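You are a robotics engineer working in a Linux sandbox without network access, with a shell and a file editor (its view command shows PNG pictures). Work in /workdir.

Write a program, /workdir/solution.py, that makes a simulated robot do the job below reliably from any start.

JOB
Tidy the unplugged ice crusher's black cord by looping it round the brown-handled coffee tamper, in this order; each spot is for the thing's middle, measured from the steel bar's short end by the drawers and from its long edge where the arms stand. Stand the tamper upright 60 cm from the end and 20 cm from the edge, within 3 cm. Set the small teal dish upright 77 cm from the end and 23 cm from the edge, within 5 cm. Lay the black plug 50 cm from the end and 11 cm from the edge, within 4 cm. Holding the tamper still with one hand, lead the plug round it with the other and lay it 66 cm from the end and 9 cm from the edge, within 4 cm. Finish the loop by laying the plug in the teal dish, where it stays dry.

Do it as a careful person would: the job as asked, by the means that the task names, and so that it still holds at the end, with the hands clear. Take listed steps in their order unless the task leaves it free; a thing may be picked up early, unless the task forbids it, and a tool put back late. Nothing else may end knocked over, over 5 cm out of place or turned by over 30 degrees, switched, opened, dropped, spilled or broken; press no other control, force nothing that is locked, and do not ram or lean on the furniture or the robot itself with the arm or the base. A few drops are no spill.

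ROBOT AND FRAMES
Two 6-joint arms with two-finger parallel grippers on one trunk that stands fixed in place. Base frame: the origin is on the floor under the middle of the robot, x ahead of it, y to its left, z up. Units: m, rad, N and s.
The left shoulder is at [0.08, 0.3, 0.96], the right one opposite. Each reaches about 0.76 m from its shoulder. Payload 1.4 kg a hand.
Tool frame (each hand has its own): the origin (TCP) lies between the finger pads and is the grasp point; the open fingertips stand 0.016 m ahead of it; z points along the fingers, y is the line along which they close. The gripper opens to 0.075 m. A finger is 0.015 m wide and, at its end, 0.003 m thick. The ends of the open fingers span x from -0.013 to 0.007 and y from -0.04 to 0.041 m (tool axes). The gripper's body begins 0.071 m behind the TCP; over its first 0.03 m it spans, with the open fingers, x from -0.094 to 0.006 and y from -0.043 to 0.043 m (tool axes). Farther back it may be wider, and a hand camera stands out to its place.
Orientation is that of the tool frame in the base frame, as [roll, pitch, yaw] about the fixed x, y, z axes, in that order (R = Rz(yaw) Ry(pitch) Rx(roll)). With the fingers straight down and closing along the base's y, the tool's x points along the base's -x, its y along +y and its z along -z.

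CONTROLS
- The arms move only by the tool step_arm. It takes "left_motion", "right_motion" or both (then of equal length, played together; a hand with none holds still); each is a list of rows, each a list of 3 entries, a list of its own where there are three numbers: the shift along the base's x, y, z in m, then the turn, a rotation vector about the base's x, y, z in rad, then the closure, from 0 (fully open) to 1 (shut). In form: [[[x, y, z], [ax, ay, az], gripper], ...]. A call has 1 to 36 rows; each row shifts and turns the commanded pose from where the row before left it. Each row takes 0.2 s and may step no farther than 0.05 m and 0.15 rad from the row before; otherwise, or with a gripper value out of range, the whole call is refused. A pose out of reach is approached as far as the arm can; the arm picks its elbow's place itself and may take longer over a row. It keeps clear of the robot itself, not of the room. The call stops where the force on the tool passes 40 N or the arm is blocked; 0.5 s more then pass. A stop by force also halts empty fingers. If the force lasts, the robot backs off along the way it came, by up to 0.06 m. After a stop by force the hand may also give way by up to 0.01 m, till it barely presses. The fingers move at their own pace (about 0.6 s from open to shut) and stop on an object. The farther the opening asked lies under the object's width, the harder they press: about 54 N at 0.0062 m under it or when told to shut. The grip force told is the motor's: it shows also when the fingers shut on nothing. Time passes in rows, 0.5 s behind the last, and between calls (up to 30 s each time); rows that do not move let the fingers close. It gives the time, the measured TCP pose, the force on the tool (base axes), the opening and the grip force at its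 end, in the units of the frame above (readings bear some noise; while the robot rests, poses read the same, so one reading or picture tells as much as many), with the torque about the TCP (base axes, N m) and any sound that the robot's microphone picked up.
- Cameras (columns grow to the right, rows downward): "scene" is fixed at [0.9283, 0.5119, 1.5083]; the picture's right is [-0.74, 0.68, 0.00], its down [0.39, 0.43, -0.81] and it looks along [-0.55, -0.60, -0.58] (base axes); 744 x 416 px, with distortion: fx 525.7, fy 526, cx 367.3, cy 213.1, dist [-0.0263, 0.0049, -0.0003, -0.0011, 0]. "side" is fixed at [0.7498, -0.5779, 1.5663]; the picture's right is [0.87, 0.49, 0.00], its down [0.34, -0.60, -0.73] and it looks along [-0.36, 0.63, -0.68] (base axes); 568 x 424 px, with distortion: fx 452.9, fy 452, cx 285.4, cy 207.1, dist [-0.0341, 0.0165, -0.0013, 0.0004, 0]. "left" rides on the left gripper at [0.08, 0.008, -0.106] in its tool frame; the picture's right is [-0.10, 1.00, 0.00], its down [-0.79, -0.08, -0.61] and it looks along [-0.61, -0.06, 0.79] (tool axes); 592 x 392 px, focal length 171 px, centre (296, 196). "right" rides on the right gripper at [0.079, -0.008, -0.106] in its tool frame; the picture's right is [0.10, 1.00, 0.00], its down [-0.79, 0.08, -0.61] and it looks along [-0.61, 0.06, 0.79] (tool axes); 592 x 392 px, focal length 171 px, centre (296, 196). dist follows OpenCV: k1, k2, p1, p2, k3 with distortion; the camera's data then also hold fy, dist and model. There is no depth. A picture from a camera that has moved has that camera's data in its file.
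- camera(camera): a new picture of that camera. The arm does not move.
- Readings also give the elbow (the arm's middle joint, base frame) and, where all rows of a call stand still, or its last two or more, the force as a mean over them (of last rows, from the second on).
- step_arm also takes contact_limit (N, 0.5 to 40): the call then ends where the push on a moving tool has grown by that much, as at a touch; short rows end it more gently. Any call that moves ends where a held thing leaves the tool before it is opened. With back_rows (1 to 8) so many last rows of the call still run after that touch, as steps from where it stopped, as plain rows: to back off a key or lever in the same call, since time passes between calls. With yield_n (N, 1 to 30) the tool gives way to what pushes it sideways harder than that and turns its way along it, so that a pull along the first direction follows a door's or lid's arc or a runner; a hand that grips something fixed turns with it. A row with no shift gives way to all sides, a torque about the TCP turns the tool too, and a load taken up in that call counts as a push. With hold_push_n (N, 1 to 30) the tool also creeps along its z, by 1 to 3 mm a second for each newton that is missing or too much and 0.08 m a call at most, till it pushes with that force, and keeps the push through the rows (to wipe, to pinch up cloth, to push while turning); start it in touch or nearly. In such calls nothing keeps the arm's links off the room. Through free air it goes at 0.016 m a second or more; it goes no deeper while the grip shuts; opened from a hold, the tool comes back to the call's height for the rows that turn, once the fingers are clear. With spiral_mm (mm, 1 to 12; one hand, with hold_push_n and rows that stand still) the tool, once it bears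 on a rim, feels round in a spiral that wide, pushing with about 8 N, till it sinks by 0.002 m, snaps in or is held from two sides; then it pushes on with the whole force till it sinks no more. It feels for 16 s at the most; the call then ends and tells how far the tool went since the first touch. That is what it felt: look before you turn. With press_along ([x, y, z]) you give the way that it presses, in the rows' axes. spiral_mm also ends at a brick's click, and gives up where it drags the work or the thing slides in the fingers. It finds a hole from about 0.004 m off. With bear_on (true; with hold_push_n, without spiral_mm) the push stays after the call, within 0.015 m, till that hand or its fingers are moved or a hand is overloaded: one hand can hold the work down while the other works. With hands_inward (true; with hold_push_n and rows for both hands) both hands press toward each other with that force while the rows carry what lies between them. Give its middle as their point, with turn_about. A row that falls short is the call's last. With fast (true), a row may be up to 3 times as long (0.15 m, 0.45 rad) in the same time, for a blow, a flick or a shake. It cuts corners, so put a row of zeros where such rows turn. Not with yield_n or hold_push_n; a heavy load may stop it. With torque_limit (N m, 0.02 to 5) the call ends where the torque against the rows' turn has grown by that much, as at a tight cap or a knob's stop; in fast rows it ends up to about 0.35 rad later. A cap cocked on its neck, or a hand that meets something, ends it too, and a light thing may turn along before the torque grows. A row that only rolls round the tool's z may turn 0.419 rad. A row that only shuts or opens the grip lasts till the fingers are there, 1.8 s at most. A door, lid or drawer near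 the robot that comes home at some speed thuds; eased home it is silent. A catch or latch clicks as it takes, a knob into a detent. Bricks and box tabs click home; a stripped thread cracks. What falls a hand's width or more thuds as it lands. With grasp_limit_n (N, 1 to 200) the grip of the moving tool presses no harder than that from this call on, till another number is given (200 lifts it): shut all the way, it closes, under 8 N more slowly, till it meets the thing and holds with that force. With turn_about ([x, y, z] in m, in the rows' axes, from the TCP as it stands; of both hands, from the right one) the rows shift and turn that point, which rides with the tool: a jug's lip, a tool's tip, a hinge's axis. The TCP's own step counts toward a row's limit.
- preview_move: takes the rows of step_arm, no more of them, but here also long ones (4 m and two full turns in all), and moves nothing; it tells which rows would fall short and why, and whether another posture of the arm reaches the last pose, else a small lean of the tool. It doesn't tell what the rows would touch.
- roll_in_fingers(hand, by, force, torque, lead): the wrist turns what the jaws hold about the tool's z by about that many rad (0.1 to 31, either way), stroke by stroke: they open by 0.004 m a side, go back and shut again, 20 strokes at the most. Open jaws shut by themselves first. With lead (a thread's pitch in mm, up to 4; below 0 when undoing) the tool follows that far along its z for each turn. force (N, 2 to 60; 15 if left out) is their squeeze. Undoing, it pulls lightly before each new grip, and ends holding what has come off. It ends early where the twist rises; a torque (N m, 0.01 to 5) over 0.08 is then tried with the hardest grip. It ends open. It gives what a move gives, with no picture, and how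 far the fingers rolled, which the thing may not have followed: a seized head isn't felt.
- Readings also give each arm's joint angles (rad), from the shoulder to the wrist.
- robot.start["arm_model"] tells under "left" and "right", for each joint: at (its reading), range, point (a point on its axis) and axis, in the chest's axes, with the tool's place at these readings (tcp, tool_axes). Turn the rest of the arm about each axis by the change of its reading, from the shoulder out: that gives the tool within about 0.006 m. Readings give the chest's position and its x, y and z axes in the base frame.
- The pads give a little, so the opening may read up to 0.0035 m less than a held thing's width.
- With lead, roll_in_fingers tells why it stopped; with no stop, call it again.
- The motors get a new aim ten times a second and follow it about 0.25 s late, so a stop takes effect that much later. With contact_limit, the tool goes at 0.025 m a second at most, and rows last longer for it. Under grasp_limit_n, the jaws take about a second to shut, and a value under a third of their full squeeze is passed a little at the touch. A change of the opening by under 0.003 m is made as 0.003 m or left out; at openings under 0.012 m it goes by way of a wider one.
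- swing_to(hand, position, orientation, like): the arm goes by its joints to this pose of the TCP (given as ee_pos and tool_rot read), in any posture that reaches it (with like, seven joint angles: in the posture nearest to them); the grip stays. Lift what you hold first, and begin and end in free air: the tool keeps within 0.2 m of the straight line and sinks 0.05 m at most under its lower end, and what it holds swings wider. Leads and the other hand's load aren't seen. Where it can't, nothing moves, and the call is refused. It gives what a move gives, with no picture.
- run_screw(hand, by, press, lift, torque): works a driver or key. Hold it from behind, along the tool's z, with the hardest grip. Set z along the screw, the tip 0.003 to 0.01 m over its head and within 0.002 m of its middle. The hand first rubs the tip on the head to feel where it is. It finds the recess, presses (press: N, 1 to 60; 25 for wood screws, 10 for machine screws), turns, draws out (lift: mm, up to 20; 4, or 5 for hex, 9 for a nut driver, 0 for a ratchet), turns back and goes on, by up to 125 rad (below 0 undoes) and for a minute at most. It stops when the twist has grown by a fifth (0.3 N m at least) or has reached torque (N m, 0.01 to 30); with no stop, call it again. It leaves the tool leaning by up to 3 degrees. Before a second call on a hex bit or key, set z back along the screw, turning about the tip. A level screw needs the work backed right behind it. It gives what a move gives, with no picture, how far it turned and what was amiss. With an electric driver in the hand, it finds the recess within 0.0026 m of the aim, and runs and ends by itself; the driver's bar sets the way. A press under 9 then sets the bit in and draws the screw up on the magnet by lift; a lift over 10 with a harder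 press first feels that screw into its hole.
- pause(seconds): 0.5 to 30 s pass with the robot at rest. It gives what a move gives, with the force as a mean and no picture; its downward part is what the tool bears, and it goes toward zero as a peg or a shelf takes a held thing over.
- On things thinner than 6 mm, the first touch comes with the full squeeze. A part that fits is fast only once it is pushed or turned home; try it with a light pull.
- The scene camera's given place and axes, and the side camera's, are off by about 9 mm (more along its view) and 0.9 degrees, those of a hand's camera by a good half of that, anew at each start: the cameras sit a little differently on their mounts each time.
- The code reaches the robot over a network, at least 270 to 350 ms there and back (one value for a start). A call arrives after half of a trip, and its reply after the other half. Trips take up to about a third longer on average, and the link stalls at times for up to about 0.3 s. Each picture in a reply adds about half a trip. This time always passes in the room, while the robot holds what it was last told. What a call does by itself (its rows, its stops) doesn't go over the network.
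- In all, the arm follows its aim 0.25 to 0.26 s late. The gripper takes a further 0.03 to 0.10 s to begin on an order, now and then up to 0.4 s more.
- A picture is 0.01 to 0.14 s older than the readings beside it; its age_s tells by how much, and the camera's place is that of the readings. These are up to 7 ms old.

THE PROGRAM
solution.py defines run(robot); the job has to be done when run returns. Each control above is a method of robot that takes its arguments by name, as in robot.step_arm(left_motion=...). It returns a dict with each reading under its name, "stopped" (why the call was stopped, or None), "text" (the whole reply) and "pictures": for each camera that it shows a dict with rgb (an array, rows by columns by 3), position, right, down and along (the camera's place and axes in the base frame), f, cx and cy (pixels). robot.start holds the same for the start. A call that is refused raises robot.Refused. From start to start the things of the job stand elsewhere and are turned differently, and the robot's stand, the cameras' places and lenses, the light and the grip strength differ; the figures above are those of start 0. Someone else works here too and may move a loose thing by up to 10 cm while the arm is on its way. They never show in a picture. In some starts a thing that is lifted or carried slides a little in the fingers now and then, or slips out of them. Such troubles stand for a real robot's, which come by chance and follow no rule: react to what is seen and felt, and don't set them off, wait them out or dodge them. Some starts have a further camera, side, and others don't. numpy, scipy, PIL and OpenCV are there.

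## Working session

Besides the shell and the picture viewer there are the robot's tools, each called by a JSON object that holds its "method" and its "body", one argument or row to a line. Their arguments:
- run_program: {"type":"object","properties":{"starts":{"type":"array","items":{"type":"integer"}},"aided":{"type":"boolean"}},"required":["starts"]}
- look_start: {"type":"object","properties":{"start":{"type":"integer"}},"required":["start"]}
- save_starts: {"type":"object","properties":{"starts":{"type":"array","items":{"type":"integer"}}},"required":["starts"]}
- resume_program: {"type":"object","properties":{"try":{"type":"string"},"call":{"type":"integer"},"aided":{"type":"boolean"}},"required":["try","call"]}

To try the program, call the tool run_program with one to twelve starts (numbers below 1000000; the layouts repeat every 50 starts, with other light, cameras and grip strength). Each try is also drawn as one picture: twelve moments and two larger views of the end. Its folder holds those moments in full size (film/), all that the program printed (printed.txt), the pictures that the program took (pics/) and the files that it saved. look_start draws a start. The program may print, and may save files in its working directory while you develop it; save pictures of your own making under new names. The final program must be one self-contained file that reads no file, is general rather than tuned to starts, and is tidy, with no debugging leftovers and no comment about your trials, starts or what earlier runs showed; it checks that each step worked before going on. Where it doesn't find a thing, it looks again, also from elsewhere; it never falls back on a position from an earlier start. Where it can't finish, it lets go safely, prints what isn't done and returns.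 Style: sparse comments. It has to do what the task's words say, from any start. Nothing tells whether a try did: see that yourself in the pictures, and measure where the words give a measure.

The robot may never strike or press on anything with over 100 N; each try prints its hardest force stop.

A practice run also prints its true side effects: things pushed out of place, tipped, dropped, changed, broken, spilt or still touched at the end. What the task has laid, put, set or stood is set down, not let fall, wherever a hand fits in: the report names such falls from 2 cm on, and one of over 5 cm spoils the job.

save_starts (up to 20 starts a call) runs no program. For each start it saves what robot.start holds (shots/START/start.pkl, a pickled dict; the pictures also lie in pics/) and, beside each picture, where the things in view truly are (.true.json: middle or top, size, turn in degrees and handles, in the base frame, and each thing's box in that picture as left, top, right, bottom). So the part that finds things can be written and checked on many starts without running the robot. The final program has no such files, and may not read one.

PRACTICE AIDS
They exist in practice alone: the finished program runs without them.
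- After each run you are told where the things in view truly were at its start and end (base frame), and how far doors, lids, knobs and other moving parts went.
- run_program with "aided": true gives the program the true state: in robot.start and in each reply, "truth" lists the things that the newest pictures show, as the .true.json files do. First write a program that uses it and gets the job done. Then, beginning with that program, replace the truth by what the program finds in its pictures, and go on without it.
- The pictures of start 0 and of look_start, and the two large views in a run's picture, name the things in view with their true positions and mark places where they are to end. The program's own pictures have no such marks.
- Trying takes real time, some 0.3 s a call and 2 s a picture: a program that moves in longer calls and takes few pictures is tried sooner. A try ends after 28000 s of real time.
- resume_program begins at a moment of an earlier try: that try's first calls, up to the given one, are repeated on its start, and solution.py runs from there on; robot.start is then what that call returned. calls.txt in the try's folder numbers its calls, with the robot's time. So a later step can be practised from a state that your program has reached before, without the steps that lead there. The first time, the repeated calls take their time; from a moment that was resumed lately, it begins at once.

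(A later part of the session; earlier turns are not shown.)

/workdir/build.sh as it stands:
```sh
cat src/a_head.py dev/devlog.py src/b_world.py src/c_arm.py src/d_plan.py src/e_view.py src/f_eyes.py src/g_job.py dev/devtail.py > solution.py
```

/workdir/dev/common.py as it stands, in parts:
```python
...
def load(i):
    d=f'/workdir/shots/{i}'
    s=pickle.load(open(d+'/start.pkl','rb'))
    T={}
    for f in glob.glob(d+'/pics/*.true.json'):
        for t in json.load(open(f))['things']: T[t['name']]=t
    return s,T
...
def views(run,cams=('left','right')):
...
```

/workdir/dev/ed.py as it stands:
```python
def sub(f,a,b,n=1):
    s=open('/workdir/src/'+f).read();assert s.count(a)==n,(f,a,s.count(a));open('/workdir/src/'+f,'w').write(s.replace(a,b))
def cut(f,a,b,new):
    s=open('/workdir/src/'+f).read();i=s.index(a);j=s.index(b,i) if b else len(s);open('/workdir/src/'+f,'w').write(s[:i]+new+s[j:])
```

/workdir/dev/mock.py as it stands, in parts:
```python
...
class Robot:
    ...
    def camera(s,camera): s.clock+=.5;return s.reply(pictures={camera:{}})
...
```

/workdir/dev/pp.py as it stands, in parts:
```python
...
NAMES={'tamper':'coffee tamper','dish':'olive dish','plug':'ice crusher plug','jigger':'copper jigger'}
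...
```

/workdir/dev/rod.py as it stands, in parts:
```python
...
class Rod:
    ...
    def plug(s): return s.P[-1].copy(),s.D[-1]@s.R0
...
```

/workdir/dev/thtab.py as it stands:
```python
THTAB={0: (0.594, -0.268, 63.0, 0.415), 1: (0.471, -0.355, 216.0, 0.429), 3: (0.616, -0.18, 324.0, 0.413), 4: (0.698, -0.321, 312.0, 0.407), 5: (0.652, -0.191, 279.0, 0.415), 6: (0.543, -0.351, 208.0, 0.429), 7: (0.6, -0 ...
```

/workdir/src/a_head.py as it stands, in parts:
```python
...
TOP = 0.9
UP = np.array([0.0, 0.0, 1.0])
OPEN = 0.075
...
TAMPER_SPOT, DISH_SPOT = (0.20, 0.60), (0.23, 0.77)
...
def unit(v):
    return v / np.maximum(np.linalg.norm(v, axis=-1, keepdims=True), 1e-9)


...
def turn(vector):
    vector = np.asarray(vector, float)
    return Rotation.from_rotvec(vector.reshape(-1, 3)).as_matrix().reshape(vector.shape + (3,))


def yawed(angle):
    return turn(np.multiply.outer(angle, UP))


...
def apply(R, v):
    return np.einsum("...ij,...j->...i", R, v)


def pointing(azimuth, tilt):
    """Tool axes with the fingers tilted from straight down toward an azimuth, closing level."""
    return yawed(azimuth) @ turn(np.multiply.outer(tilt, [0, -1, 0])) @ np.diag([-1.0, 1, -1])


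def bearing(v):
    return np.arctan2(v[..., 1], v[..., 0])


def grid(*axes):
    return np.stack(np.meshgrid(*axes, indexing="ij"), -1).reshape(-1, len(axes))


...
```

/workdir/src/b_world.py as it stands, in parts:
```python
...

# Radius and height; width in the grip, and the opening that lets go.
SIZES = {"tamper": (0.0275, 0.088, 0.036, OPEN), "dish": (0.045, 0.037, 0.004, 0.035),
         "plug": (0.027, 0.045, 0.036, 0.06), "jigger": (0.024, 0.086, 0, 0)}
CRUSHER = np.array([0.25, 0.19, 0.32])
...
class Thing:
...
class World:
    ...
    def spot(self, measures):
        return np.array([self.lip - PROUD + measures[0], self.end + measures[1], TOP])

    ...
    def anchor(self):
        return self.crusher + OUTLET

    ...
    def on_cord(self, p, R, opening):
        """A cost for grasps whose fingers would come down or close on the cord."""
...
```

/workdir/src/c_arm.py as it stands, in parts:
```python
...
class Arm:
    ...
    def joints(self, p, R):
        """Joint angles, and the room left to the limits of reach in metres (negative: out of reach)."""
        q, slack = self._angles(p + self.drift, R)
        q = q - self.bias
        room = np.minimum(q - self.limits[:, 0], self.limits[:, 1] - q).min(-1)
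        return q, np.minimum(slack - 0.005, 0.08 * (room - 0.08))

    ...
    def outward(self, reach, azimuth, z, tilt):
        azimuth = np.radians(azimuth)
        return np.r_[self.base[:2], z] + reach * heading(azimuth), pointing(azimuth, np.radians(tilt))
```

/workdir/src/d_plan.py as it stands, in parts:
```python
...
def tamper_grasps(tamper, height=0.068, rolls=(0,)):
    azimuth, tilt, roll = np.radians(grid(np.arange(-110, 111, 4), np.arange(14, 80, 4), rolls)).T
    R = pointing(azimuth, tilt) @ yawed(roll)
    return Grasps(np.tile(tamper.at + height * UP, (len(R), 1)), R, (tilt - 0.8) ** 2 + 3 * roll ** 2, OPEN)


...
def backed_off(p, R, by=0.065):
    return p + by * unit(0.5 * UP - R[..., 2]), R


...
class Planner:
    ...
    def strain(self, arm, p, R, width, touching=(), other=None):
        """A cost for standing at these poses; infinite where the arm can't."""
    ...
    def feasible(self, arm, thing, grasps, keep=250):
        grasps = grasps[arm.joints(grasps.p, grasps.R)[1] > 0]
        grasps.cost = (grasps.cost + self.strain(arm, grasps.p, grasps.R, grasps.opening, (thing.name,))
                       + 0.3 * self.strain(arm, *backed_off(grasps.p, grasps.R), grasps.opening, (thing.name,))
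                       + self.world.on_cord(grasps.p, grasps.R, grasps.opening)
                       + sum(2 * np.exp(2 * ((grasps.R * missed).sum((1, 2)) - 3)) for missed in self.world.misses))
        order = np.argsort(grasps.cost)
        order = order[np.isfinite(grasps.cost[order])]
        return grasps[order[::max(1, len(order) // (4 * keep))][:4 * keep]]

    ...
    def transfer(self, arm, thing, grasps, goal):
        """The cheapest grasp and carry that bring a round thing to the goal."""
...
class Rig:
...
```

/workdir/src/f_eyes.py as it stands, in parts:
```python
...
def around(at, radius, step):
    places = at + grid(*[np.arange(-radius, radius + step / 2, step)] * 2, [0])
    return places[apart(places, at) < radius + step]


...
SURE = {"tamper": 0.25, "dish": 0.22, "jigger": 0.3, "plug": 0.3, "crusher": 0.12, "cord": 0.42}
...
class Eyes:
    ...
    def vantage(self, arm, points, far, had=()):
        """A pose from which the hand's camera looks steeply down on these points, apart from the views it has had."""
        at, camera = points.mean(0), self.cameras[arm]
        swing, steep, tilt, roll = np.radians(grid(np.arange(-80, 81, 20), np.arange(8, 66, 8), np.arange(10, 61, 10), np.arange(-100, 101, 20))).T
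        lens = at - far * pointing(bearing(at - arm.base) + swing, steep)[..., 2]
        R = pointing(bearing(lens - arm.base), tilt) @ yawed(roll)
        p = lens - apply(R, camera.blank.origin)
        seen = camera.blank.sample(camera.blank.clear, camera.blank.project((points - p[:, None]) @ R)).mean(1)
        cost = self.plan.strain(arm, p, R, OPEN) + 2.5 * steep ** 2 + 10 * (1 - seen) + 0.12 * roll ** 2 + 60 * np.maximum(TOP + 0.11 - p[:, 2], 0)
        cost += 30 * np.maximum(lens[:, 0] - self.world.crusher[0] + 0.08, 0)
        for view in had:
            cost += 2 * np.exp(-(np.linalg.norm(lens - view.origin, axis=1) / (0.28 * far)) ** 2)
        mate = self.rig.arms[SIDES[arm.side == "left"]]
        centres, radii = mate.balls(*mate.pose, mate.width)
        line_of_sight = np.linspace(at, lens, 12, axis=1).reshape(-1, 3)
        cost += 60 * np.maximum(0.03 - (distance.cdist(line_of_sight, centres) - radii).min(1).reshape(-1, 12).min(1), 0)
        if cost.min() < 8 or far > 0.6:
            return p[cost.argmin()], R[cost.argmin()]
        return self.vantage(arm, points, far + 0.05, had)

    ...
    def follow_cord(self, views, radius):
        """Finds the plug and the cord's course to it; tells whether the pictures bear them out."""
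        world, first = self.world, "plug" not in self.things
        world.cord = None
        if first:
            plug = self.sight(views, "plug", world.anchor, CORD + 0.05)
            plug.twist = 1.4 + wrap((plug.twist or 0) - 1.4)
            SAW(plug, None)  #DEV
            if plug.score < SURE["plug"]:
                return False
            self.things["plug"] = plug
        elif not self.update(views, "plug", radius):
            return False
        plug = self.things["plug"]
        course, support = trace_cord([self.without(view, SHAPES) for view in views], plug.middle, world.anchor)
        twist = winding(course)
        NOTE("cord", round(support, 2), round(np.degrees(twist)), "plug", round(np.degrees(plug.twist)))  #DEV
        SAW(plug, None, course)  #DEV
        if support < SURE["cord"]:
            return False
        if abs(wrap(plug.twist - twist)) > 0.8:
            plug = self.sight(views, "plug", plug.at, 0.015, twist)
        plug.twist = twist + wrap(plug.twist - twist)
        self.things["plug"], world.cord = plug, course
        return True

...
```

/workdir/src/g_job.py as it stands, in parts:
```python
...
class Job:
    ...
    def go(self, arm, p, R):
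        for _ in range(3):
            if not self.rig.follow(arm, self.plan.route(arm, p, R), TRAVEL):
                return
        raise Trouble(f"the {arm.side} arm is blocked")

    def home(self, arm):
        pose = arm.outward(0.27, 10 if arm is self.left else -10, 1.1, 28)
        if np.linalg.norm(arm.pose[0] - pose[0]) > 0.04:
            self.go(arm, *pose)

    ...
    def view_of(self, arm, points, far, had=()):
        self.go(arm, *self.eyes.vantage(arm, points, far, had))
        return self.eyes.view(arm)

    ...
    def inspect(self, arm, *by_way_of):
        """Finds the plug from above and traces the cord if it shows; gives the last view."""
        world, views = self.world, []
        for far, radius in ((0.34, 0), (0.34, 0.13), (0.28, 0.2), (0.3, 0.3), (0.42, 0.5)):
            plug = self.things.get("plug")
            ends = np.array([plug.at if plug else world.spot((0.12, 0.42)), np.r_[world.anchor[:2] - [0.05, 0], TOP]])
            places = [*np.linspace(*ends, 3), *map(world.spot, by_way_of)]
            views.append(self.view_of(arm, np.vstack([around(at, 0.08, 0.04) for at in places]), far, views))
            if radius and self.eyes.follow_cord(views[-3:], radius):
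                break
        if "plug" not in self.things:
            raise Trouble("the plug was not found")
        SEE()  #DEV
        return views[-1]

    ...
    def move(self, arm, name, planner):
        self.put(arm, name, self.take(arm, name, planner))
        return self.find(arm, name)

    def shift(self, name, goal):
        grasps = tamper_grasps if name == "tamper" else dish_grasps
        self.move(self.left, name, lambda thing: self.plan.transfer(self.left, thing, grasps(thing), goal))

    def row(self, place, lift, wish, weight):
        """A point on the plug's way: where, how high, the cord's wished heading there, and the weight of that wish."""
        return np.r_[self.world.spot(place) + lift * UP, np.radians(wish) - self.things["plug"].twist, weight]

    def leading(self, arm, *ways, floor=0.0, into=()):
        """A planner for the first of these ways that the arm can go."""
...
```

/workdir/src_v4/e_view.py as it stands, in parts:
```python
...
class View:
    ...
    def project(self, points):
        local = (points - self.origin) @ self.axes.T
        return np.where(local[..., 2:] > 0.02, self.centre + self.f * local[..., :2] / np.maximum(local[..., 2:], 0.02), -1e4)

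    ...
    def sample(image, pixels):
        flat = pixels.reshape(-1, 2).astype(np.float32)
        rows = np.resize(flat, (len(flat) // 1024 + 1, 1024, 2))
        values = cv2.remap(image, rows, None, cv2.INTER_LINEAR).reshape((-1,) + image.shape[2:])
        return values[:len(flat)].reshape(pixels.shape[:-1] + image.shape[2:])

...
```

View /workdir/view/m.png

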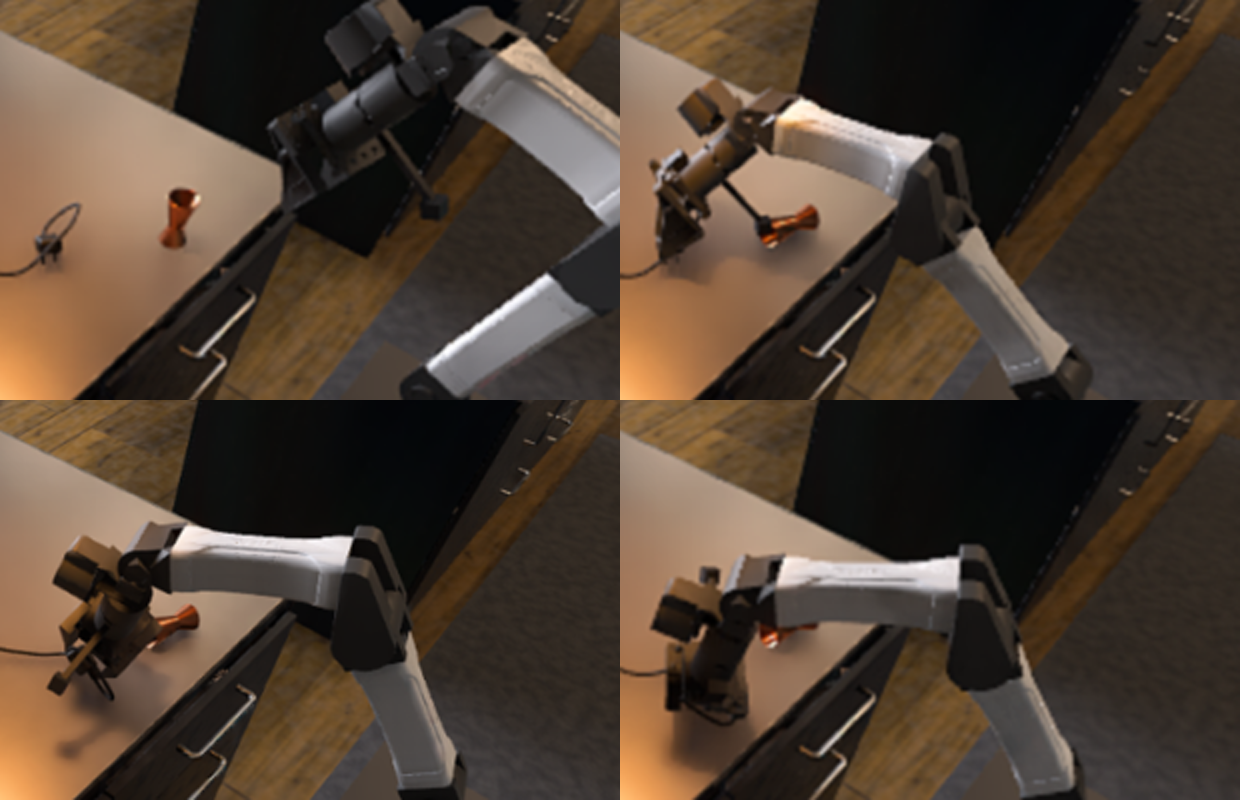

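```bash
cd /workdir; cp -r src src_v5; cat dev/common.py | head -60; cat > dev/s2.py <<'E'
from pp import *
from thtab import THTAB
def setup(i):
    st,T=load(i);rig=Rig(types.SimpleNamespace(start=st));c=T['steel bar top']['top']
    w=World(c[0]-.36,c[1]-1.143);w.crusher=w.spot((.335,.593));plan=Planner(w,rig.arms);rig.robot=types.SimpleNamespace(start=st)
    for n in('tamper','dish','jigger'):
        if NAMES[n] in T: w.things[n]=Thing(n,np.r_[T[NAMES[n]]['centre'][:2],TOP])
    eyes=Eyes(rig,plan)
    for a in rig.arms.values(): a.read=a.outward(.27,10 if a.side=='left' else -10,1.1,28)
    return rig,w,plan,eyes,T
if __name__=='__main__':
  for i in (0,3,4,27,46,45,1,49,9):
    rig,w,plan,eyes,T=setup(i);arm=rig.arms['right'];plug=np.r_[THTAB[i][:2],TOP];had=[];out=[]
    ends=np.array([plug,np.r_[w.anchor[:2]-[.05,0],TOP]]);pts=np.vstack([around(at,.08,.04) for at in np.linspace(*ends,3)]+[around(plug,.11,.04)+.03*UP])
    t=time.time()
    for far in(.34,.34,.28,.3):
        p,R=eyes.vantage(arm,pts,far,had);b=eyes.cameras[arm].blank;lens=p+R@b.origin;had.append(types.SimpleNamespace(origin=lens))
        d=lens-pts.mean(0);out.append(f"seen {b.sample(b.clear,b.project((pts-p)@R)).mean():.2f} steep {np.degrees(np.arccos(unit(d)[2])):.0f} az {np.degrees(bearing(-d)):.0f}")
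    print(i,*out,sep=' | ',end=f' {time.time()-t:.1f}s\n')
E
cd dev; OMP_NUM_THREADS=1 python3 s2.py
```

```text
import pickle, json, glob, os, numpy as np, cv2
def load(i):
    d=f'/workdir/shots/{i}'
    s=pickle.load(open(d+'/start.pkl','rb'))
    T={}
    for f in glob.glob(d+'/pics/*.true.json'):
        for t in json.load(open(f))['things']: T[t['name']]=t
    return s,T
def proj(p,P):
    P=np.atleast_2d(P)-p['position']
    x=P@p['right'];y=P@p['down'];z=P@p['along']
    x=x/z;y=y/z
    if 'dist' in p:
        k1,k2,p1,p2,k3=p['dist'];r=x*x+y*y;g=1+k1*r+k2*r*r+k3*r**3
        x,y=x*g+2*p1*x*y+p2*(r+2*x*x),y*g+p1*(r+2*y*y)+2*p2*x*y
    return np.stack([p['cx']+p['f']*x,p['cy']+p.get('fy',p['f'])*y],1)
def tile(ims,n):
    h=max(i.shape[0] for i in ims);w=max(i.shape[1] for i in ims)
    r=(len(ims)+n-1)//n
    o=np.zeros((r*h,n*w,3),np.uint8)
    for k,i in enumerate(ims):
        if i.ndim==2:i=np.dstack([i]*3)
        o[k//n*h:k//n*h+i.shape[0],k%n*w:k%n*w+i.shape[1]]=i
    return o
def save(n,im): cv2.imwrite(n,im[...,::-1])
def ortho(p,x0,x1,y0,y1,res,z=0.9):
    xs=np.arange(x1,x0,-res);ys=np.arange(y1,y0,-res)
    X,Y=np.meshgrid(xs,ys,indexing='ij')
    P=np.stack([X.ravel(),Y.ravel(),np.full(X.size,z)],1)
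    u=proj(p,P).astype(np.float32)
    u[(P-p['position'])@p['along']<0.01]=-1
    return cv2.remap(p['rgb'],u[:,0].reshape(X.shape),u[:,1].reshape(X.shape),cv2.INTER_LINEAR)
def views(run,cams=('left','right')):
    out=[]
    for d in sorted(glob.glob(f'/workdir/runs/{run}'+('' if 'start' in run else '*'))):
        L=pickle.load(open(d+'/log.pkl','rb')); T={}
        for e in L:
            for t in e[1].get('truth') or []: T.setdefault(t['name'],t)
        for k,e in enumerate(L):
            r=e[1]
            T=dict(T)
            for t in r.get('truth') or []: T[t['name']]=t
            for c,p in r['pictures'].items():
                if c in cams: out.append(dict(now=[t['name'] for t in r.get('truth') or []],run=os.path.basename(d),k=k,tag=e[0],cam=c,pic=p,T=T,last=e[2]))
    return out
PROF={'coffee tamper':[(0,.0275),(.010,.0275),(.012,.012),(.03,.010),(.065,.0165),(.075,.0165),(.088,.011)],
 'olive dish':[(0,.028),(.037,.045)],'copper jigger':[(0,.019),(.032,.008),(.086,.023)]}
def draw(p,T,sc=1,im=None,EX=.36,EY=1.14):
    if im is None: im=cv2.resize(p['rgb'],None,fx=sc,fy=sc,interpolation=cv2.INTER_CUBIC)
    def line(P,col):
        ok=(P-p['position'])@p['along']>.02
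        if ok.sum()<2: return
        u=(proj(p,P[ok])+.5)*sc-.5
        cv2.polylines(im,[np.round(np.clip(u,-5000,5000)*16).astype(np.int32)],False,col,1,cv2.LINE_AA,4)
    a=np.linspace(0,2*np.pi,40)
    for n,pr in PROF.items():
        if n in T:
            c=T[n]['centre']
            for z,r in (pr[0],pr[-1]): line(np.stack([c[0]+r*np.cos(a),c[1]+r*np.sin(a),0*a+z+.9],1),(0,255,0))
    c=np.array(T['steel bar top']['top']);t=np.linspace(0,1,50)[:,None]
0 | seen 0.93 steep 24 az 26 | seen 0.96 steep 40 az -14 | seen 0.93 steep 48 az 6 | seen 0.89 steep 32 az -34 0.4s
3 | seen 0.94 steep 24 az -6 | seen 0.96 steep 40 az 34 | seen 0.94 steep 48 az -6 | seen 0.93 steep 24 az 34 0.4s
4 | seen 0.91 steep 24 az 21 | seen 1.00 steep 48 az 41 | seen 0.98 steep 56 az 1 | seen 0.84 steep 32 az -19 0.4s
27 | seen 1.00 steep 48 az -1 | seen 0.97 steep 40 az 39 | seen 0.98 steep 48 az 19 | seen 0.87 steep 40 az -41 0.4s
46 | seen 0.97 steep 32 az 36 | seen 0.97 steep 48 az -4 | seen 0.91 steep 24 az 36 | seen 0.98 steep 56 az 36 0.4s
45 | seen 0.99 steep 48 az 25 | seen 0.93 steep 48 az -15 | seen 1.00 steep 64 az 5 | seen 0.81 steep 32 az 5 0.4s
1 | seen 0.93 steep 24 az -41 | seen 0.96 steep 40 az -1 | seen 0.86 steep 16 az 39 | seen 0.95 steep 48 az 19 0.5s
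49 | seen 0.94 steep 24 az -33 | seen 0.93 steep 16 az 47 | seen 0.91 steep 40 az 7 | seen 0.88 steep 8 az 67 0.5s
9 | seen 0.90 steep 16 az 27 | seen 0.95 steep 40 az -13 | seen 0.84 steep 24 az -33 | seen 0.91 steep 48 az 27 0.5s
```

```bash
cd /workdir; cat > dev/e3.py <<'E'
from ed import *
cut('f_eyes.py','        swing, steep, tilt, roll = np.radians','        for view in had:','''        swing, steep = np.radians(grid(np.arange(-80, 81, 16), np.arange(8, 66, 7))).T
        tilt, lean, roll = np.radians(grid(np.arange(4, 61, 8), (-24, 0, 24), np.arange(-100, 101, 20))).T
        lens = at - far * pointing(bearing(at - arm.base) + swing, steep)[..., 2]
        R = yawed(bearing(lens - arm.base))[:, None] @ (pointing(0.0, tilt) @ turn(np.outer(lean, [1, 0, 0])) @ yawed(roll))
        p = lens[:, None] - apply(R, camera.blank.origin)
        cost = 2.5 * steep ** 2 + 30 * np.maximum(lens[:, 0] - self.world.crusher[0] + 0.08, 0)
''')
sub('f_eyes.py','''        if cost.min() < 8 or far > 0.6:
''','''        cost = cost[:, None] + 0.12 * roll ** 2 + lean ** 2 + 60 * np.maximum(TOP + 0.11 - p[..., 2], 0)
        live = (arm.joints(p, R)[1] > 0) & (cost < cost.min() + 8)
        p, R, cost = p[live], R[live], cost[live]
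        cost += 22 * (1 - camera.blank.sample(camera.blank.clear, camera.blank.project((points - p[:, None]) @ R)).mean(1))
        order = np.argsort(cost)[:2500]
        p, R, cost = p[order], R[order], cost[order] + self.plan.strain(arm, p[order], R[order], OPEN)
        if cost.min(initial=np.inf) < 9 or far > 0.6:
''')
E
cd dev; python3 e3.py; OMP_NUM_THREADS=1 python3 s2.py
```

```text
0 | seen 0.95 steep 22 az 22 | seen 0.99 steep 43 az -42 | seen 1.00 steep 64 az 22 | seen 0.97 steep 50 az -10 0.6s
3 | seen 0.99 steep 43 az 14 | seen 0.96 steep 29 az 62 | seen 1.00 steep 57 az -2 | seen 0.99 steep 50 az 62 0.5s
4 | seen 1.00 steep 43 az 33 | seen 1.00 steep 50 az 1 | seen 1.00 steep 57 az -15 | seen 0.95 steep 43 az 65 0.4s
27 | seen 1.00 steep 43 az 31 | seen 1.00 steep 50 az -17 | seen 0.99 steep 50 az 15 | seen 1.00 steep 57 az -33 0.6s
46 | seen 0.99 steep 36 az 0 | seen 0.98 steep 36 az 64 | seen 0.98 steep 50 az 16 | seen 0.97 steep 50 az -32 0.5s
45 | seen 1.00 steep 57 az 21 | seen 0.99 steep 43 az 53 | seen 1.00 steep 64 az -11 | seen 1.00 steep 57 az 53 0.3s
1 | seen 0.99 steep 43 az -17 | seen 0.97 steep 43 az 31 | seen 1.00 steep 57 az -1 | seen 0.98 steep 50 az -49 1.0s
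49 | seen 0.97 steep 22 az -25 | seen 1.00 steep 43 az -41 | seen 0.95 steep 43 az -9 | seen 0.90 steep 8 az 71 0.9s
9 | seen 0.98 steep 50 az 7 | seen 0.92 steep 22 az -25 | seen 1.00 steep 64 az -9 | seen 0.94 steep 43 az -41 0.8s
```

```bash
cd /workdir; cat > dev/e3.py <<'E'
from ed import *
sub('b_world.py','''# Radius and height; width in the grip, and the opening that lets go.''','''# Radius and height (the jigger's with a berth); width in the grip, and the opening that lets go.''')
sub('b_world.py','"jigger": (0.024, 0.086, 0, 0)','"jigger": (0.04, 0.102, 0, 0)')
sub('d_plan.py','''        grasps.cost = (grasps.cost + self.strain(arm, grasps.p, grasps.R, grasps.opening, (thing.name,))
                       + 0.3 * self.strain(arm, *backed_off(grasps.p, grasps.R), grasps.opening, (thing.name,))
                       + self.world.on_cord(grasps.p, grasps.R, grasps.opening)
                       + sum(2 * np.exp(2 * ((grasps.R * missed).sum((1, 2)) - 3)) for missed in self.world.misses))
''','''        grasps.cost = (grasps.cost + self.world.on_cord(grasps.p, grasps.R, grasps.opening)
                       + sum(2 * np.exp(2 * ((grasps.R * missed).sum((1, 2)) - 3)) for missed in self.world.misses))
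        for back, weight in ((0, 1), (0.03, 0.1), (0.065, 0.3)):
            grasps.cost += weight * self.strain(arm, *backed_off(grasps.p, grasps.R, back), grasps.opening, (thing.name,))
''')
sub('f_eyes.py','''        if support < SURE["cord"]:
            return False
''','''        overrules = not first and abs(twist - plug.twist) > np.pi
        if support < SURE["cord"] + 0.08 * overrules or not -3 < twist < 6.8:
            return False
''')
sub('g_job.py','''        for far, radius in ((0.34, 0), (0.34, 0.13), (0.28, 0.2), (0.3, 0.3), (0.42, 0.5)):
''','''        looks = [(0.34, 0)] * (1 if "plug" in self.things else 2) + [(0.32, 0.13), (0.28, 0.2), (0.3, 0.3), (0.42, 0.5)]
        for far, radius in looks:
''')
sub('g_job.py','''            places = [*np.linspace(*ends, 3), *map(world.spot, by_way_of)]
            views.append(self.view_of(arm, np.vstack([around(at, 0.08, 0.04) for at in places]), far, views))
''','''            points = [around(at, 0.08, 0.04) for at in (*np.linspace(*ends, 3), *map(world.spot, by_way_of))]
            points += [] if by_way_of else [around(ends[0] + 0.03 * UP, 0.1, 0.04)]
            views.append(self.view_of(arm, np.vstack(points), far, views))
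''')
sub('g_job.py','''        self.move(self.left, name, lambda thing: self.plan.transfer(self.left, thing, grasps(thing), goal))
''','''        try:
            self.move(self.left, name, lambda thing: self.plan.transfer(self.left, thing, grasps(thing), goal))
        except NoMove:
            self.home(self.left)
            self.move(self.right, name, lambda thing: self.plan.transfer(self.right, thing, grasps(thing), goal))
            self.home(self.right)
''')
E
cd dev; python3 e3.py; cat > s3.py <<'E'
from s2 import *
for i in (0,45,3,4,1):
    rig,w,plan,eyes,T=setup(i);print(i,w.lip,w.end)
    w.things['dish'].at=w.spot((.222,.778))
    for v in np.arange(.7,.49,-.04):
        row=''
        for u in np.arange(.1,.31,.04):
            t=w.things['tamper'];t.at=w.spot((u,v));r=[plan.transfer(a,t,tamper_grasps(t),w.spot(TAMPER_SPOT)) for a in rig.arms.values()]
            row+=' '+''.join(c if m else '.' for c,m in zip('LR',r))
        print(round(v,2),row)
E
OMP_NUM_THREADS=1 python3 s3.py | paste - - - - - - -
```

```text
0 0.47 -0.6930000000000001	0.7  LR LR LR LR L. ..	0.66  .R LR LR LR .R ..	0.62  LR LR LR LR .R ..	0.58  LR LR LR .R .R .R	0.54  LR LR .R .R .R .R	0.5  LR .R .R .R .R .R
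45 0.47 -0.6930000000000001	0.7  LR LR LR LR L. ..	0.66  .R LR LR LR .R ..	0.62  LR LR LR LR .R ..	0.58  LR LR LR .R .R .R	0.54  LR LR .R .R .R .R	0.5  LR .R .R .R .R .R
3 0.42000000000000004 -0.643	0.7  LR LR LR LR LR L.	0.66  LR LR LR LR LR LR	0.62  LR LR LR LR LR .R	0.58  LR LR LR LR LR .R	0.54  LR LR LR LR .R .R	0.5  LR LR LR LR .R .R
4 0.42000000000000004 -0.743	0.7  LR LR LR LR LR .R	0.66  LR LR LR LR LR .R	0.62  LR LR LR LR .R .R	0.58  LR LR LR .R .R .R	0.54  LR LR .R .R .R .R	0.5  LR .R .R .R .R .R
1 0.32000000000000006 -0.743	0.7  LR LR LR LR LR LR	0.66  LR LR LR LR LR LR	0.62  LR LR LR LR LR LR	0.58  LR LR LR LR LR LR	0.54  LR LR LR LR LR .R	0.5  LR LR LR LR .R .R
```

```bash
cd /workdir; sh build.sh; python3 -c "import solution"
```

```text
(no output)
```

{"method": "run_program", "body": {
  "starts": [206,208,209,211,214,215,218,219,221,222],
  "aided": true
}}

```text
start 206: the program ran to its end; ended at 473 s after 252 calls; force stops 0; side effects: none; picture: runs/028_start206/film.png
truly, at the start (base frame, m): coffee tamper middle [0.487, -0.057, 0.944], turned -152.0 degrees; steel bar top top [0.73, 0.45, 0.9], turned -90.0 degrees; olive dish middle [0.623, 0.24, 0.918], turned -18.0 degrees; ice crusher plug middle [0.543, -0.351, 0.921], turned -62.0 degrees; copper jigger middle [0.45, -0.4, 0.943], turned 90.0 degrees; ice crusher cord middle [0.534, -0.242, 0.911]; spoon drawer middle [0.573, -0.4, 0.722], slid to 0.0 (shut 0.0, open 0.46); juice carton middle [0.462, 0.328, 0.596], turned -89.0 degrees; juice carton middle [0.465, 0.238, 0.596], turned -92.0 degrees; ice maker flap middle [0.341, 0.665, 0.671], turned to -0.0 degrees (shut 0.0, open 95.0); juice cupboard door middle [0.36, 0.139, 0.474], turned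 to 0.0 degrees (shut 0.0, open 105.0)
truly, at the end (base frame, m): coffee tamper middle [0.561, -0.095, 0.944], turned -152.0 degrees; steel bar top top [0.73, 0.45, 0.9], turned -90.0 degrees; olive dish middle [0.574, 0.084, 0.918], turned -11.0 degrees; ice crusher plug middle [0.567, 0.087, 0.924], turned -34.0 degrees; copper jigger middle [0.45, -0.4, 0.943], turned 90.0 degrees; ice crusher cord middle [0.565, -0.097, 0.924]; teaspoon middle [0.442, -0.275, 0.692], turned -78.0 degrees
truly, parts that move: spoon drawer slides from 0 (shut) to 460 (open) mm: 0 at the start, 0 to 0 on the way, 0 at the end; ice maker flap turns from 0 (shut) to 95 (open) degrees: -0 at the start, -0 to -0 on the way, -0 at the end; juice cupboard door turns from 0 (shut) to 105 (open) degrees: 0 at the start, 0 to 0 on the way, 0 at the end; ice crusher hopper drawer slides from 0 (shut) to 170 (open) mm: 0 at the start, 0 to 0 on the way, 0 at the end; napkin drawer slides from 0 (shut) to 460 (open) mm: 0 at the start, 0 to 0 on the way, 0 at the end
start [194 333] th 207 true [188 342  21]
hand0 [ 27 774] th -22 true [ 30 776  21]
bend [ 80 606] th -95 true [ 82 608  18]
S3 [110 498] th -76 true [113 497  18]
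S4 [ 84 645] th -96 true [ 82 647  18]
S5 [221 782] th -58 true [212 780  24] tamper [206 598] dish [219 777]

start 208: the program ran to its end; ended at 463 s after 251 calls; force stops 0; side effects: none; picture: runs/028_start208/film.png
truly, at the start (base frame, m): coffee tamper middle [0.479, -0.011, 0.944], turned -62.0 degrees; steel bar top top [0.78, 0.5, 0.9], turned -90.0 degrees; olive dish middle [0.538, 0.213, 0.918], turned 11.0 degrees; ice crusher plug middle [0.61, -0.111, 0.92], turned -136.0 degrees; copper jigger middle [0.5, -0.35, 0.943], turned 90.0 degrees; spoon drawer middle [0.623, -0.35, 0.722], slid to 0.0 (shut 0.0, open 0.46); bar spoon middle [0.661, -0.32, 0.689], turned -97.0 degrees; ice crusher cord middle [0.627, -0.017, 0.912]; juice cupboard door middle [0.41, 0.189, 0.474], turned to 0.0 degrees (shut 0.0, open 105.0)
truly, at the end (base frame, m): coffee tamper middle [0.61, -0.043, 0.944], turned -57.0 degrees; steel bar top top [0.78, 0.5, 0.9], turned -90.0 degrees; olive dish middle [0.638, 0.129, 0.918], turned 3.0 degrees; ice crusher plug middle [0.629, 0.128, 0.924], turned -36.0 degrees; copper jigger middle [0.5, -0.35, 0.943], turned 90.0 degrees; lid middle [0.515, 0.288, 0.711], turned -92.0 degrees
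truly, parts that move: spoon drawer slides from 0 (shut) to 460 (open) mm: 0 at the start, 0 to 0 on the way, 0 at the end; juice cupboard door turns from 0 (shut) to 105 (open) degrees: 0 at the start, 0 to 0 on the way, 0 at the end; ice crusher hopper drawer slides from 0 (shut) to 170 (open) mm: 0 at the start, 0 to 0 on the way, 0 at the end
start [202 532] th 135 true [205 532  20]
hand0 [ 87 739] th 48 true [ 82 738  20]
bend [ 90 601] th -83 true [ 88 604  18]
S3 [117 488] th -60 true [115 492  18]
S4 [ 87 666] th -83 true [ 85 669  18]
S5 [233 774] th -55 true [224 771  24] tamper [205 600] dish [233 772]

start 209: the program ran to its end; ended at 485 s after 266 calls; force stops 0; side effects: none; picture: runs/028_start209/film.png
truly, at the start (base frame, m): coffee tamper middle [0.464, 0.089, 0.944], turned 176.0 degrees; steel bar top top [0.73, 0.45, 0.9], turned -90.0 degrees; olive dish middle [0.41, 0.3, 0.918], turned 99.0 degrees; ice crusher plug middle [0.515, -0.277, 0.921], turned -179.0 degrees; copper jigger middle [0.45, -0.4, 0.943], turned 90.0 degrees; ice crusher cord middle [0.562, -0.123, 0.915]; spoon drawer middle [0.573, -0.4, 0.722], slid to 0.0 (shut 0.0, open 0.46); juice carton middle [0.462, 0.328, 0.596], turned -89.0 degrees; juice carton middle [0.465, 0.238, 0.596], turned -92.0 degrees; juice carton middle [0.462, 0.121, 0.596], turned -93.0 degrees; ice maker flap middle [0.341, 0.665, 0.671], turned to -0.0 degrees (shut 0.0, open 95.0)
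truly, at the end (base frame, m): coffee tamper middle [0.56, -0.094, 0.944], turned -174.0 degrees; steel bar top top [0.73, 0.45, 0.9], turned -90.0 degrees; olive dish middle [0.583, 0.08, 0.918], turned 94.0 degrees; ice crusher plug middle [0.572, 0.079, 0.924], turned -40.0 degrees; copper jigger middle [0.45, -0.4, 0.943], turned 90.0 degrees; ice crusher cord middle [0.559, -0.092, 0.93]; teaspoon middle [0.442, -0.275, 0.692], turned -78.0 degrees
truly, parts that move: spoon drawer slides from 0 (shut) to 460 (open) mm: 0 at the start, 0 to 0 on the way, 0 at the end; ice maker flap turns from 0 (shut) to 95 (open) degrees: -0 at the start, -0 to -0 on the way, -0 at the end; ice crusher hopper drawer slides from 0 (shut) to 170 (open) mm: 0 at the start, 0 to 0 on the way, 0 at the end
start [165 409] th 86 true [160 416  21]
hand0 [ 63 772] th -34 true [ 52 757  21]
bend [ 71 615] th -64 true [ 69 616  20]
carry d pose is now the measured one
S3 [115 497] th -57 true [116 501  20]
S4 [ 87 673] th -71 true [ 85 675  19]
S5 [230 778] th -65 true [217 772  24] tamper [205 599] dish [228 773]

start 211: the program ran to its end; ended at 435 s after 237 calls; force stops 0; side effects: none; picture: runs/028_start211/film.png
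truly, at the start (base frame, m): coffee tamper middle [0.462, 0.013, 0.944], turned -62.0 degrees; steel bar top top [0.73, 0.45, 0.9], turned -90.0 degrees; olive dish middle [0.431, 0.234, 0.918], turned 160.0 degrees; ice crusher plug middle [0.549, -0.175, 0.921], turned 104.0 degrees; copper jigger middle [0.45, -0.4, 0.943], turned 90.0 degrees; spoon drawer middle [0.573, -0.4, 0.722], slid to 0.0 (shut 0.0, open 0.46); ice crusher cord middle [0.631, -0.086, 0.913]; juice cupboard door middle [0.36, 0.139, 0.474], turned to 0.0 degrees (shut 0.0, open 105.0)
truly, at the end (base frame, m): coffee tamper middle [0.562, -0.092, 0.944], turned -52.0 degrees; steel bar top top [0.73, 0.45, 0.9], turned -90.0 degrees; olive dish middle [0.591, 0.083, 0.918], turned 165.0 degrees; ice crusher plug middle [0.583, 0.082, 0.927], turned -106.0 degrees; copper jigger middle [0.45, -0.4, 0.943], turned 90.0 degrees; ice crusher cord middle [0.566, -0.087, 0.94]; teaspoon middle [0.442, -0.275, 0.692], turned -78.0 degrees
truly, parts that move: spoon drawer slides from 0 (shut) to 460 (open) mm: 0 at the start, 0 to 0 on the way, 0 at the end; juice cupboard door turns from 0 (shut) to 105 (open) degrees: 0 at the start, 0 to 0 on the way, 0 at the end; ice crusher hopper drawer slides from 0 (shut) to 170 (open) mm: 0 at the start, 0 to 0 on the way, 0 at the end
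start [191 515] th 13 true [194 518  21]
hand0 [ 90 729] th -63 true [ 91 735  21]
bend [ 94 582] th -54 true [ 94 590  24]
S3 [113 498] th -42 true [115 504  25]
S4 [ 77 662] th -67 true [ 77 663  23]
S5 [232 778] th -60 true [228 775  27] tamper [207 601] dish [236 776]

start 214: the program ran to its end; ended at 455 s after 244 calls; force stops 0; side effects: none; picture: runs/028_start214/film.png
truly, at the start (base frame, m): coffee tamper middle [0.537, 0.003, 0.944], turned -141.0 degrees; steel bar top top [0.78, 0.45, 0.9], turned -90.0 degrees; olive dish middle [0.46, 0.186, 0.918], turned -173.0 degrees; ice crusher plug middle [0.598, -0.339, 0.921], turned -114.0 degrees; copper jigger middle [0.5, -0.4, 0.943], turned 90.0 degrees; ice crusher cord middle [0.585, -0.192, 0.915]; juice carton middle [0.512, 0.328, 0.596], turned -89.0 degrees; juice carton middle [0.515, 0.238, 0.596], turned -92.0 degrees; spoon drawer middle [0.623, -0.4, 0.722], slid to 0.0 (shut 0.0, open 0.46); juice carton middle [0.512, 0.121, 0.596], turned -93.0 degrees; ice maker flap middle [0.391, 0.665, 0.671], turned to -0.0 degrees (shut 0.0, open 95.0)
truly, at the end (base frame, m): coffee tamper middle [0.61, -0.096, 0.944], turned -133.0 degrees; steel bar top top [0.78, 0.45, 0.9], turned -90.0 degrees; olive dish middle [0.637, 0.089, 0.918], turned -179.0 degrees; ice crusher plug middle [0.647, 0.085, 0.927], turned -2.0 degrees; copper jigger middle [0.5, -0.4, 0.943], turned 90.0 degrees; ice crusher cord middle [0.62, -0.09, 0.919]; lid middle [0.515, 0.238, 0.711], turned -92.0 degrees
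truly, parts that move: spoon drawer slides from 0 (shut) to 460 (open) mm: 0 at the start, 0 to 0 on the way, 0 at the end; ice maker flap turns from 0 (shut) to 95 (open) degrees: -0 at the start, -0 to -0 on the way, -0 at the end; ice crusher hopper drawer slides from 0 (shut) to 170 (open) mm: 0 at the start, 0 to 0 on the way, 0 at the end; napkin drawer slides from 0 (shut) to 460 (open) mm: 0 at the start, 0 to 0 on the way, 0 at the end
start [197 351] th 154 true [193 354  21]
carry d pose is now the measured one
hand0 [ 20 741] th -19 true [ 23 744  21]
bend [ 62 602] th -48 true [ 64 602  20]
S3 [107 495] th -36 true [109 495  20]
S4 [ 76 664] th -51 true [ 77 666  20]
S5 [234 778] th -60 true [242 778  27] tamper [205 597] dish [232 782]

start 215: the program ran to its end; ended at 424 s after 236 calls; force stops 1, the hardest at 40 N; side effects: none; picture: runs/028_start215/film.png
truly, at the start (base frame, m): coffee tamper middle [0.454, -0.013, 0.944], turned 99.0 degrees; steel bar top top [0.78, 0.4, 0.9], turned -90.0 degrees; olive dish middle [0.664, 0.172, 0.918], turned 95.0 degrees; ice crusher plug middle [0.494, -0.329, 0.921], turned 33.0 degrees; copper jigger middle [0.5, -0.45, 0.943], turned 90.0 degrees; ice crusher cord middle [0.648, -0.334, 0.916]; spoon drawer middle [0.623, -0.45, 0.722], slid to 0.0 (shut 0.0, open 0.46); ice maker flap middle [0.391, 0.615, 0.671], turned to -0.0 degrees (shut 0.0, open 95.0); juice carton middle [0.512, 0.071, 0.596], turned -93.0 degrees
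truly, at the end (base frame, m): coffee tamper middle [0.608, -0.145, 0.944], turned 99.0 degrees; steel bar top top [0.78, 0.4, 0.9], turned -90.0 degrees; olive dish middle [0.627, 0.034, 0.918], turned 86.0 degrees; ice crusher plug middle [0.625, 0.034, 0.925], turned -17.0 degrees; copper jigger middle [0.5, -0.45, 0.943], turned 90.0 degrees; ice crusher cord middle [0.607, -0.146, 0.92]; lid middle [0.512, 0.278, 0.711], turned -89.0 degrees
truly, parts that move: spoon drawer slides from 0 (shut) to 460 (open) mm: 0 at the start, 0 to 0 on the way, 0 at the end; ice maker flap turns from 0 (shut) to 95 (open) degrees: -0 at the start, -0 to -0 on the way, -0 at the end; ice crusher hopper drawer slides from 0 (shut) to 170 (open) mm: 0 at the start, 0 to 0 on the way, 0 at the end
start [ 92 415] th -57 true [ 89 414  21]
hand0 [ 80 724] th -79 true [ 79 728  21]
bend [ 87 578] th -83 true [ 85 582  21]
S3 [119 493] th -72 true [115 496  21]
S4 [ 78 654] th -72 true [ 75 655  21]
S5 [224 775] th -54 true [220 777  25] tamper [203 598] dish [222 777]

start 218: the program ran to its end; ended at 460 s after 250 calls; force stops 0; side effects: none; picture: runs/028_start218/film.png
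truly, at the start (base frame, m): coffee tamper middle [0.551, 0.117, 0.944], turned -170.0 degrees; steel bar top top [0.73, 0.45, 0.9], turned -90.0 degrees; olive dish middle [0.533, 0.315, 0.918], turned -118.0 degrees; ice crusher plug middle [0.632, -0.307, 0.921], turned -138.0 degrees; copper jigger middle [0.45, -0.4, 0.943], turned 90.0 degrees; ice crusher cord middle [0.58, -0.163, 0.915]; spoon drawer middle [0.573, -0.4, 0.722], slid to 0.0 (shut 0.0, open 0.46); juice carton middle [0.462, 0.328, 0.596], turned -89.0 degrees; juice carton middle [0.465, 0.238, 0.596], turned -92.0 degrees; ice maker flap middle [0.341, 0.665, 0.671], turned to -0.0 degrees (shut 0.0, open 95.0); juice cupboard door middle [0.36, 0.139, 0.474], turned to 0.0 degrees (shut 0.0, open 105.0)
truly, at the end (base frame, m): coffee tamper middle [0.56, -0.092, 0.944], turned -170.0 degrees; steel bar top top [0.73, 0.45, 0.9], turned -90.0 degrees; olive dish middle [0.585, 0.084, 0.918], turned -119.0 degrees; ice crusher plug middle [0.582, 0.085, 0.925], turned -54.0 degrees; copper jigger middle [0.45, -0.4, 0.943], turned 90.0 degrees; ice crusher cord middle [0.565, -0.084, 0.943]; teaspoon middle [0.442, -0.275, 0.692], turned -78.0 degrees
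truly, parts that move: spoon drawer slides from 0 (shut) to 460 (open) mm: 0 at the start, 0 to 0 on the way, 0 at the end; ice maker flap turns from 0 (shut) to 95 (open) degrees: -0 at the start, -0 to -0 on the way, -0 at the end; juice cupboard door turns from 0 (shut) to 105 (open) degrees: 0 at the start, 0 to 0 on the way, 0 at the end; ice crusher hopper drawer slides from 0 (shut) to 170 (open) mm: 0 at the start, 0 to 0 on the way, 0 at the end; napkin drawer slides from 0 (shut) to 460 (open) mm: 0 at the start, 0 to 0 on the way, 0 at the end
start [282 380] th 128 true [277 386  21]
hand0 [ 66 743] th 23 true [ 66 746  21]
bend [ 84 601] th -74 true [ 83 605  18]
S3 [101 487] th -58 true [102 491  18]
S4 [ 85 667] th -87 true [ 84 671  18]
S5 [232 783] th -58 true [227 778  25] tamper [205 601] dish [230 777]

start 219: the program ran to its end; ended at 483 s after 249 calls; force stops 0; side effects: none; picture: runs/028_start219/film.png
truly, at the start (base frame, m): coffee tamper middle [0.457, 0.027, 0.944], turned 82.0 degrees; steel bar top top [0.78, 0.5, 0.9], turned -90.0 degrees; olive dish middle [0.624, 0.262, 0.918], turned 57.0 degrees; ice crusher plug middle [0.515, -0.242, 0.921], turned -110.0 degrees; copper jigger middle [0.5, -0.35, 0.943], turned 90.0 degrees; teaspoon middle [0.492, -0.225, 0.692], turned -78.0 degrees; lid middle [0.512, 0.378, 0.711], turned -89.0 degrees; ice crusher cord middle [0.56, -0.117, 0.914]; fork middle [0.504, -0.463, 0.696], turned -108.0 degrees; spoon drawer middle [0.623, -0.35, 0.722], slid to 0.0 (shut 0.0, open 0.46); juice carton middle [0.512, 0.378, 0.596], turned -89.0 degrees; juice cupboard door middle [0.41, 0.189, 0.474], turned to 0.0 degrees (shut 0.0, open 105.0)
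truly, at the end (base frame, m): coffee tamper middle [0.607, -0.048, 0.944], turned 81.0 degrees; steel bar top top [0.78, 0.5, 0.9], turned -90.0 degrees; olive dish middle [0.629, 0.127, 0.918], turned 47.0 degrees; ice crusher plug middle [0.622, 0.128, 0.924], turned -43.0 degrees; copper jigger middle [0.5, -0.35, 0.943], turned 90.0 degrees; lid middle [0.512, 0.378, 0.711], turned -89.0 degrees; lid middle [0.515, 0.288, 0.711], turned -92.0 degrees; ice crusher cord middle [0.611, -0.049, 0.925]
truly, parts that move: spoon drawer slides from 0 (shut) to 460 (open) mm: 0 at the start, 0 to 0 on the way, 0 at the end; juice cupboard door turns from 0 (shut) to 105 (open) degrees: 0 at the start, 0 to 0 on the way, 0 at the end; ice crusher hopper drawer slides from 0 (shut) to 170 (open) mm: 0 at the start, 0 to 0 on the way, 0 at the end
start [112 399] th 161 true [110 401  21]
hand0 [ 42 752] th -8 true [ 40 754  20]
bend [ 80 595] th -83 true [ 78 595  20]
S3 [116 494] th -69 true [113 493  20]
S4 [100 662] th -99 true [ 94 661  18]
S5 [227 776] th -60 true [217 771  24] tamper [202 595] dish [224 770]

start 221: the program ran to its end; ended at 486 s after 245 calls; force stops 0; side effects: none; picture: runs/028_start221/film.png
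truly, at the start (base frame, m): coffee tamper middle [0.491, 0.039, 0.944], turned -160.0 degrees; steel bar top top [0.78, 0.5, 0.9], turned -90.0 degrees; olive dish middle [0.577, 0.276, 0.918], turned 76.0 degrees; ice crusher plug middle [0.654, -0.349, 0.919], turned 22.0 degrees; copper jigger middle [0.5, -0.35, 0.943], turned 90.0 degrees; spoon drawer middle [0.623, -0.35, 0.722], slid to 0.0 (shut 0.0, open 0.46); juice carton middle [0.515, 0.288, 0.596], turned -92.0 degrees; juice carton middle [0.512, 0.378, 0.596], turned -89.0 degrees; juice carton middle [0.512, 0.171, 0.596], turned -93.0 degrees; ice crusher cord middle [0.723, -0.273, 0.91]; juice cupboard door middle [0.41, 0.189, 0.474], turned to 0.0 degrees (shut 0.0, open 105.0)
truly, at the end (base frame, m): coffee tamper middle [0.608, -0.044, 0.944], turned 174.0 degrees; steel bar top top [0.78, 0.5, 0.9], turned -90.0 degrees; olive dish middle [0.637, 0.136, 0.918], turned 57.0 degrees; ice crusher plug middle [0.633, 0.124, 0.935], turned -17.0 degrees; copper jigger middle [0.5, -0.35, 0.943], turned 90.0 degrees; lid middle [0.515, 0.288, 0.711], turned -92.0 degrees
truly, parts that move: spoon drawer slides from 0 (shut) to 460 (open) mm: 0 at the start, 0 to 0 on the way, 0 at the end; juice cupboard door turns from 0 (shut) to 105 (open) degrees: 0 at the start, 0 to 0 on the way, 0 at the end; ice crusher hopper drawer slides from 0 (shut) to 170 (open) mm: 0 at the start, 0 to 0 on the way, 0 at the end; ice crusher switch turns from 0 (shut) to 44 (open) degrees: -0 at the start, -0 to -0 on the way, -0 at the end; napkin drawer slides from 0 (shut) to 460 (open) mm: 0 at the start, 0 to 0 on the way, 0 at the end
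start [248 292] th -69 true [249 294  19]
hand0 [ 73 742] th -80 true [ 72 742  20]
bend [ 79 561] th -65 true [ 82 563  19]
S3 [113 493] th -62 true [115 494  19]
S4 [ 76 648] th -70 true [ 73 652  19]
S5 [232 777] th -56 true [228 767  35] tamper [203 599] dish [232 779]

start 222: the program ran to its end; ended at 529 s after 291 calls; force stops 0; side effects: none; picture: runs/028_start222/film.png
truly, at the start (base frame, m): coffee tamper middle [0.459, 0.005, 0.944], turned 120.0 degrees; steel bar top top [0.73, 0.45, 0.9], turned -90.0 degrees; olive dish middle [0.648, 0.23, 0.918], turned -85.0 degrees; ice crusher plug middle [0.616, -0.217, 0.921], turned -167.0 degrees; copper jigger middle [0.45, -0.4, 0.943], turned 90.0 degrees; spoon drawer middle [0.573, -0.4, 0.722], slid to 0.0 (shut 0.0, open 0.46); juice carton middle [0.465, 0.238, 0.596], turned -92.0 degrees; ice crusher cord middle [0.606, -0.09, 0.915]; ice maker flap middle [0.341, 0.665, 0.671], turned to -0.0 degrees (shut 0.0, open 95.0); juice cupboard door middle [0.36, 0.139, 0.474], turned to 0.0 degrees (shut 0.0, open 105.0)
truly, at the end (base frame, m): coffee tamper middle [0.556, -0.094, 0.944], turned 122.0 degrees; steel bar top top [0.73, 0.45, 0.9], turned -90.0 degrees; olive dish middle [0.574, 0.075, 0.918], turned -99.0 degrees; ice crusher plug middle [0.571, 0.074, 0.926], turned -80.0 degrees; copper jigger middle [0.45, -0.4, 0.943], turned 90.0 degrees; ice crusher cord middle [0.56, -0.096, 0.933]; teaspoon middle [0.442, -0.275, 0.692], turned -78.0 degrees
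truly, parts that move: spoon drawer slides from 0 (shut) to 460 (open) mm: 0 at the start, 0 to 0 on the way, 0 at the end; ice maker flap turns from 0 (shut) to 95 (open) degrees: -0 at the start, -0 to -0 on the way, -0 at the end; juice cupboard door turns from 0 (shut) to 105 (open) degrees: 0 at the start, 0 to 0 on the way, 0 at the end; ice crusher hopper drawer slides from 0 (shut) to 170 (open) mm: 0 at the start, 0 to 0 on the way, 0 at the end; ice crusher switch turns from 0 (shut) to 44 (open) degrees: -0 at the start, -0 to -0 on the way, -0 at the end
start [261 472] th 103 true [261 476  21]
hand0 [ 70 745] th -38 true [ 70 749  21]
bend [ 74 593] th -74 true [ 75 597  21]
S3 [110 487] th -57 true [109 491  21]
S4 [ 85 663] th -89 true [ 80 665  20]
S5 [216 777] th -61 true [216 767  26] tamper [201 599] dish [219 768]
```

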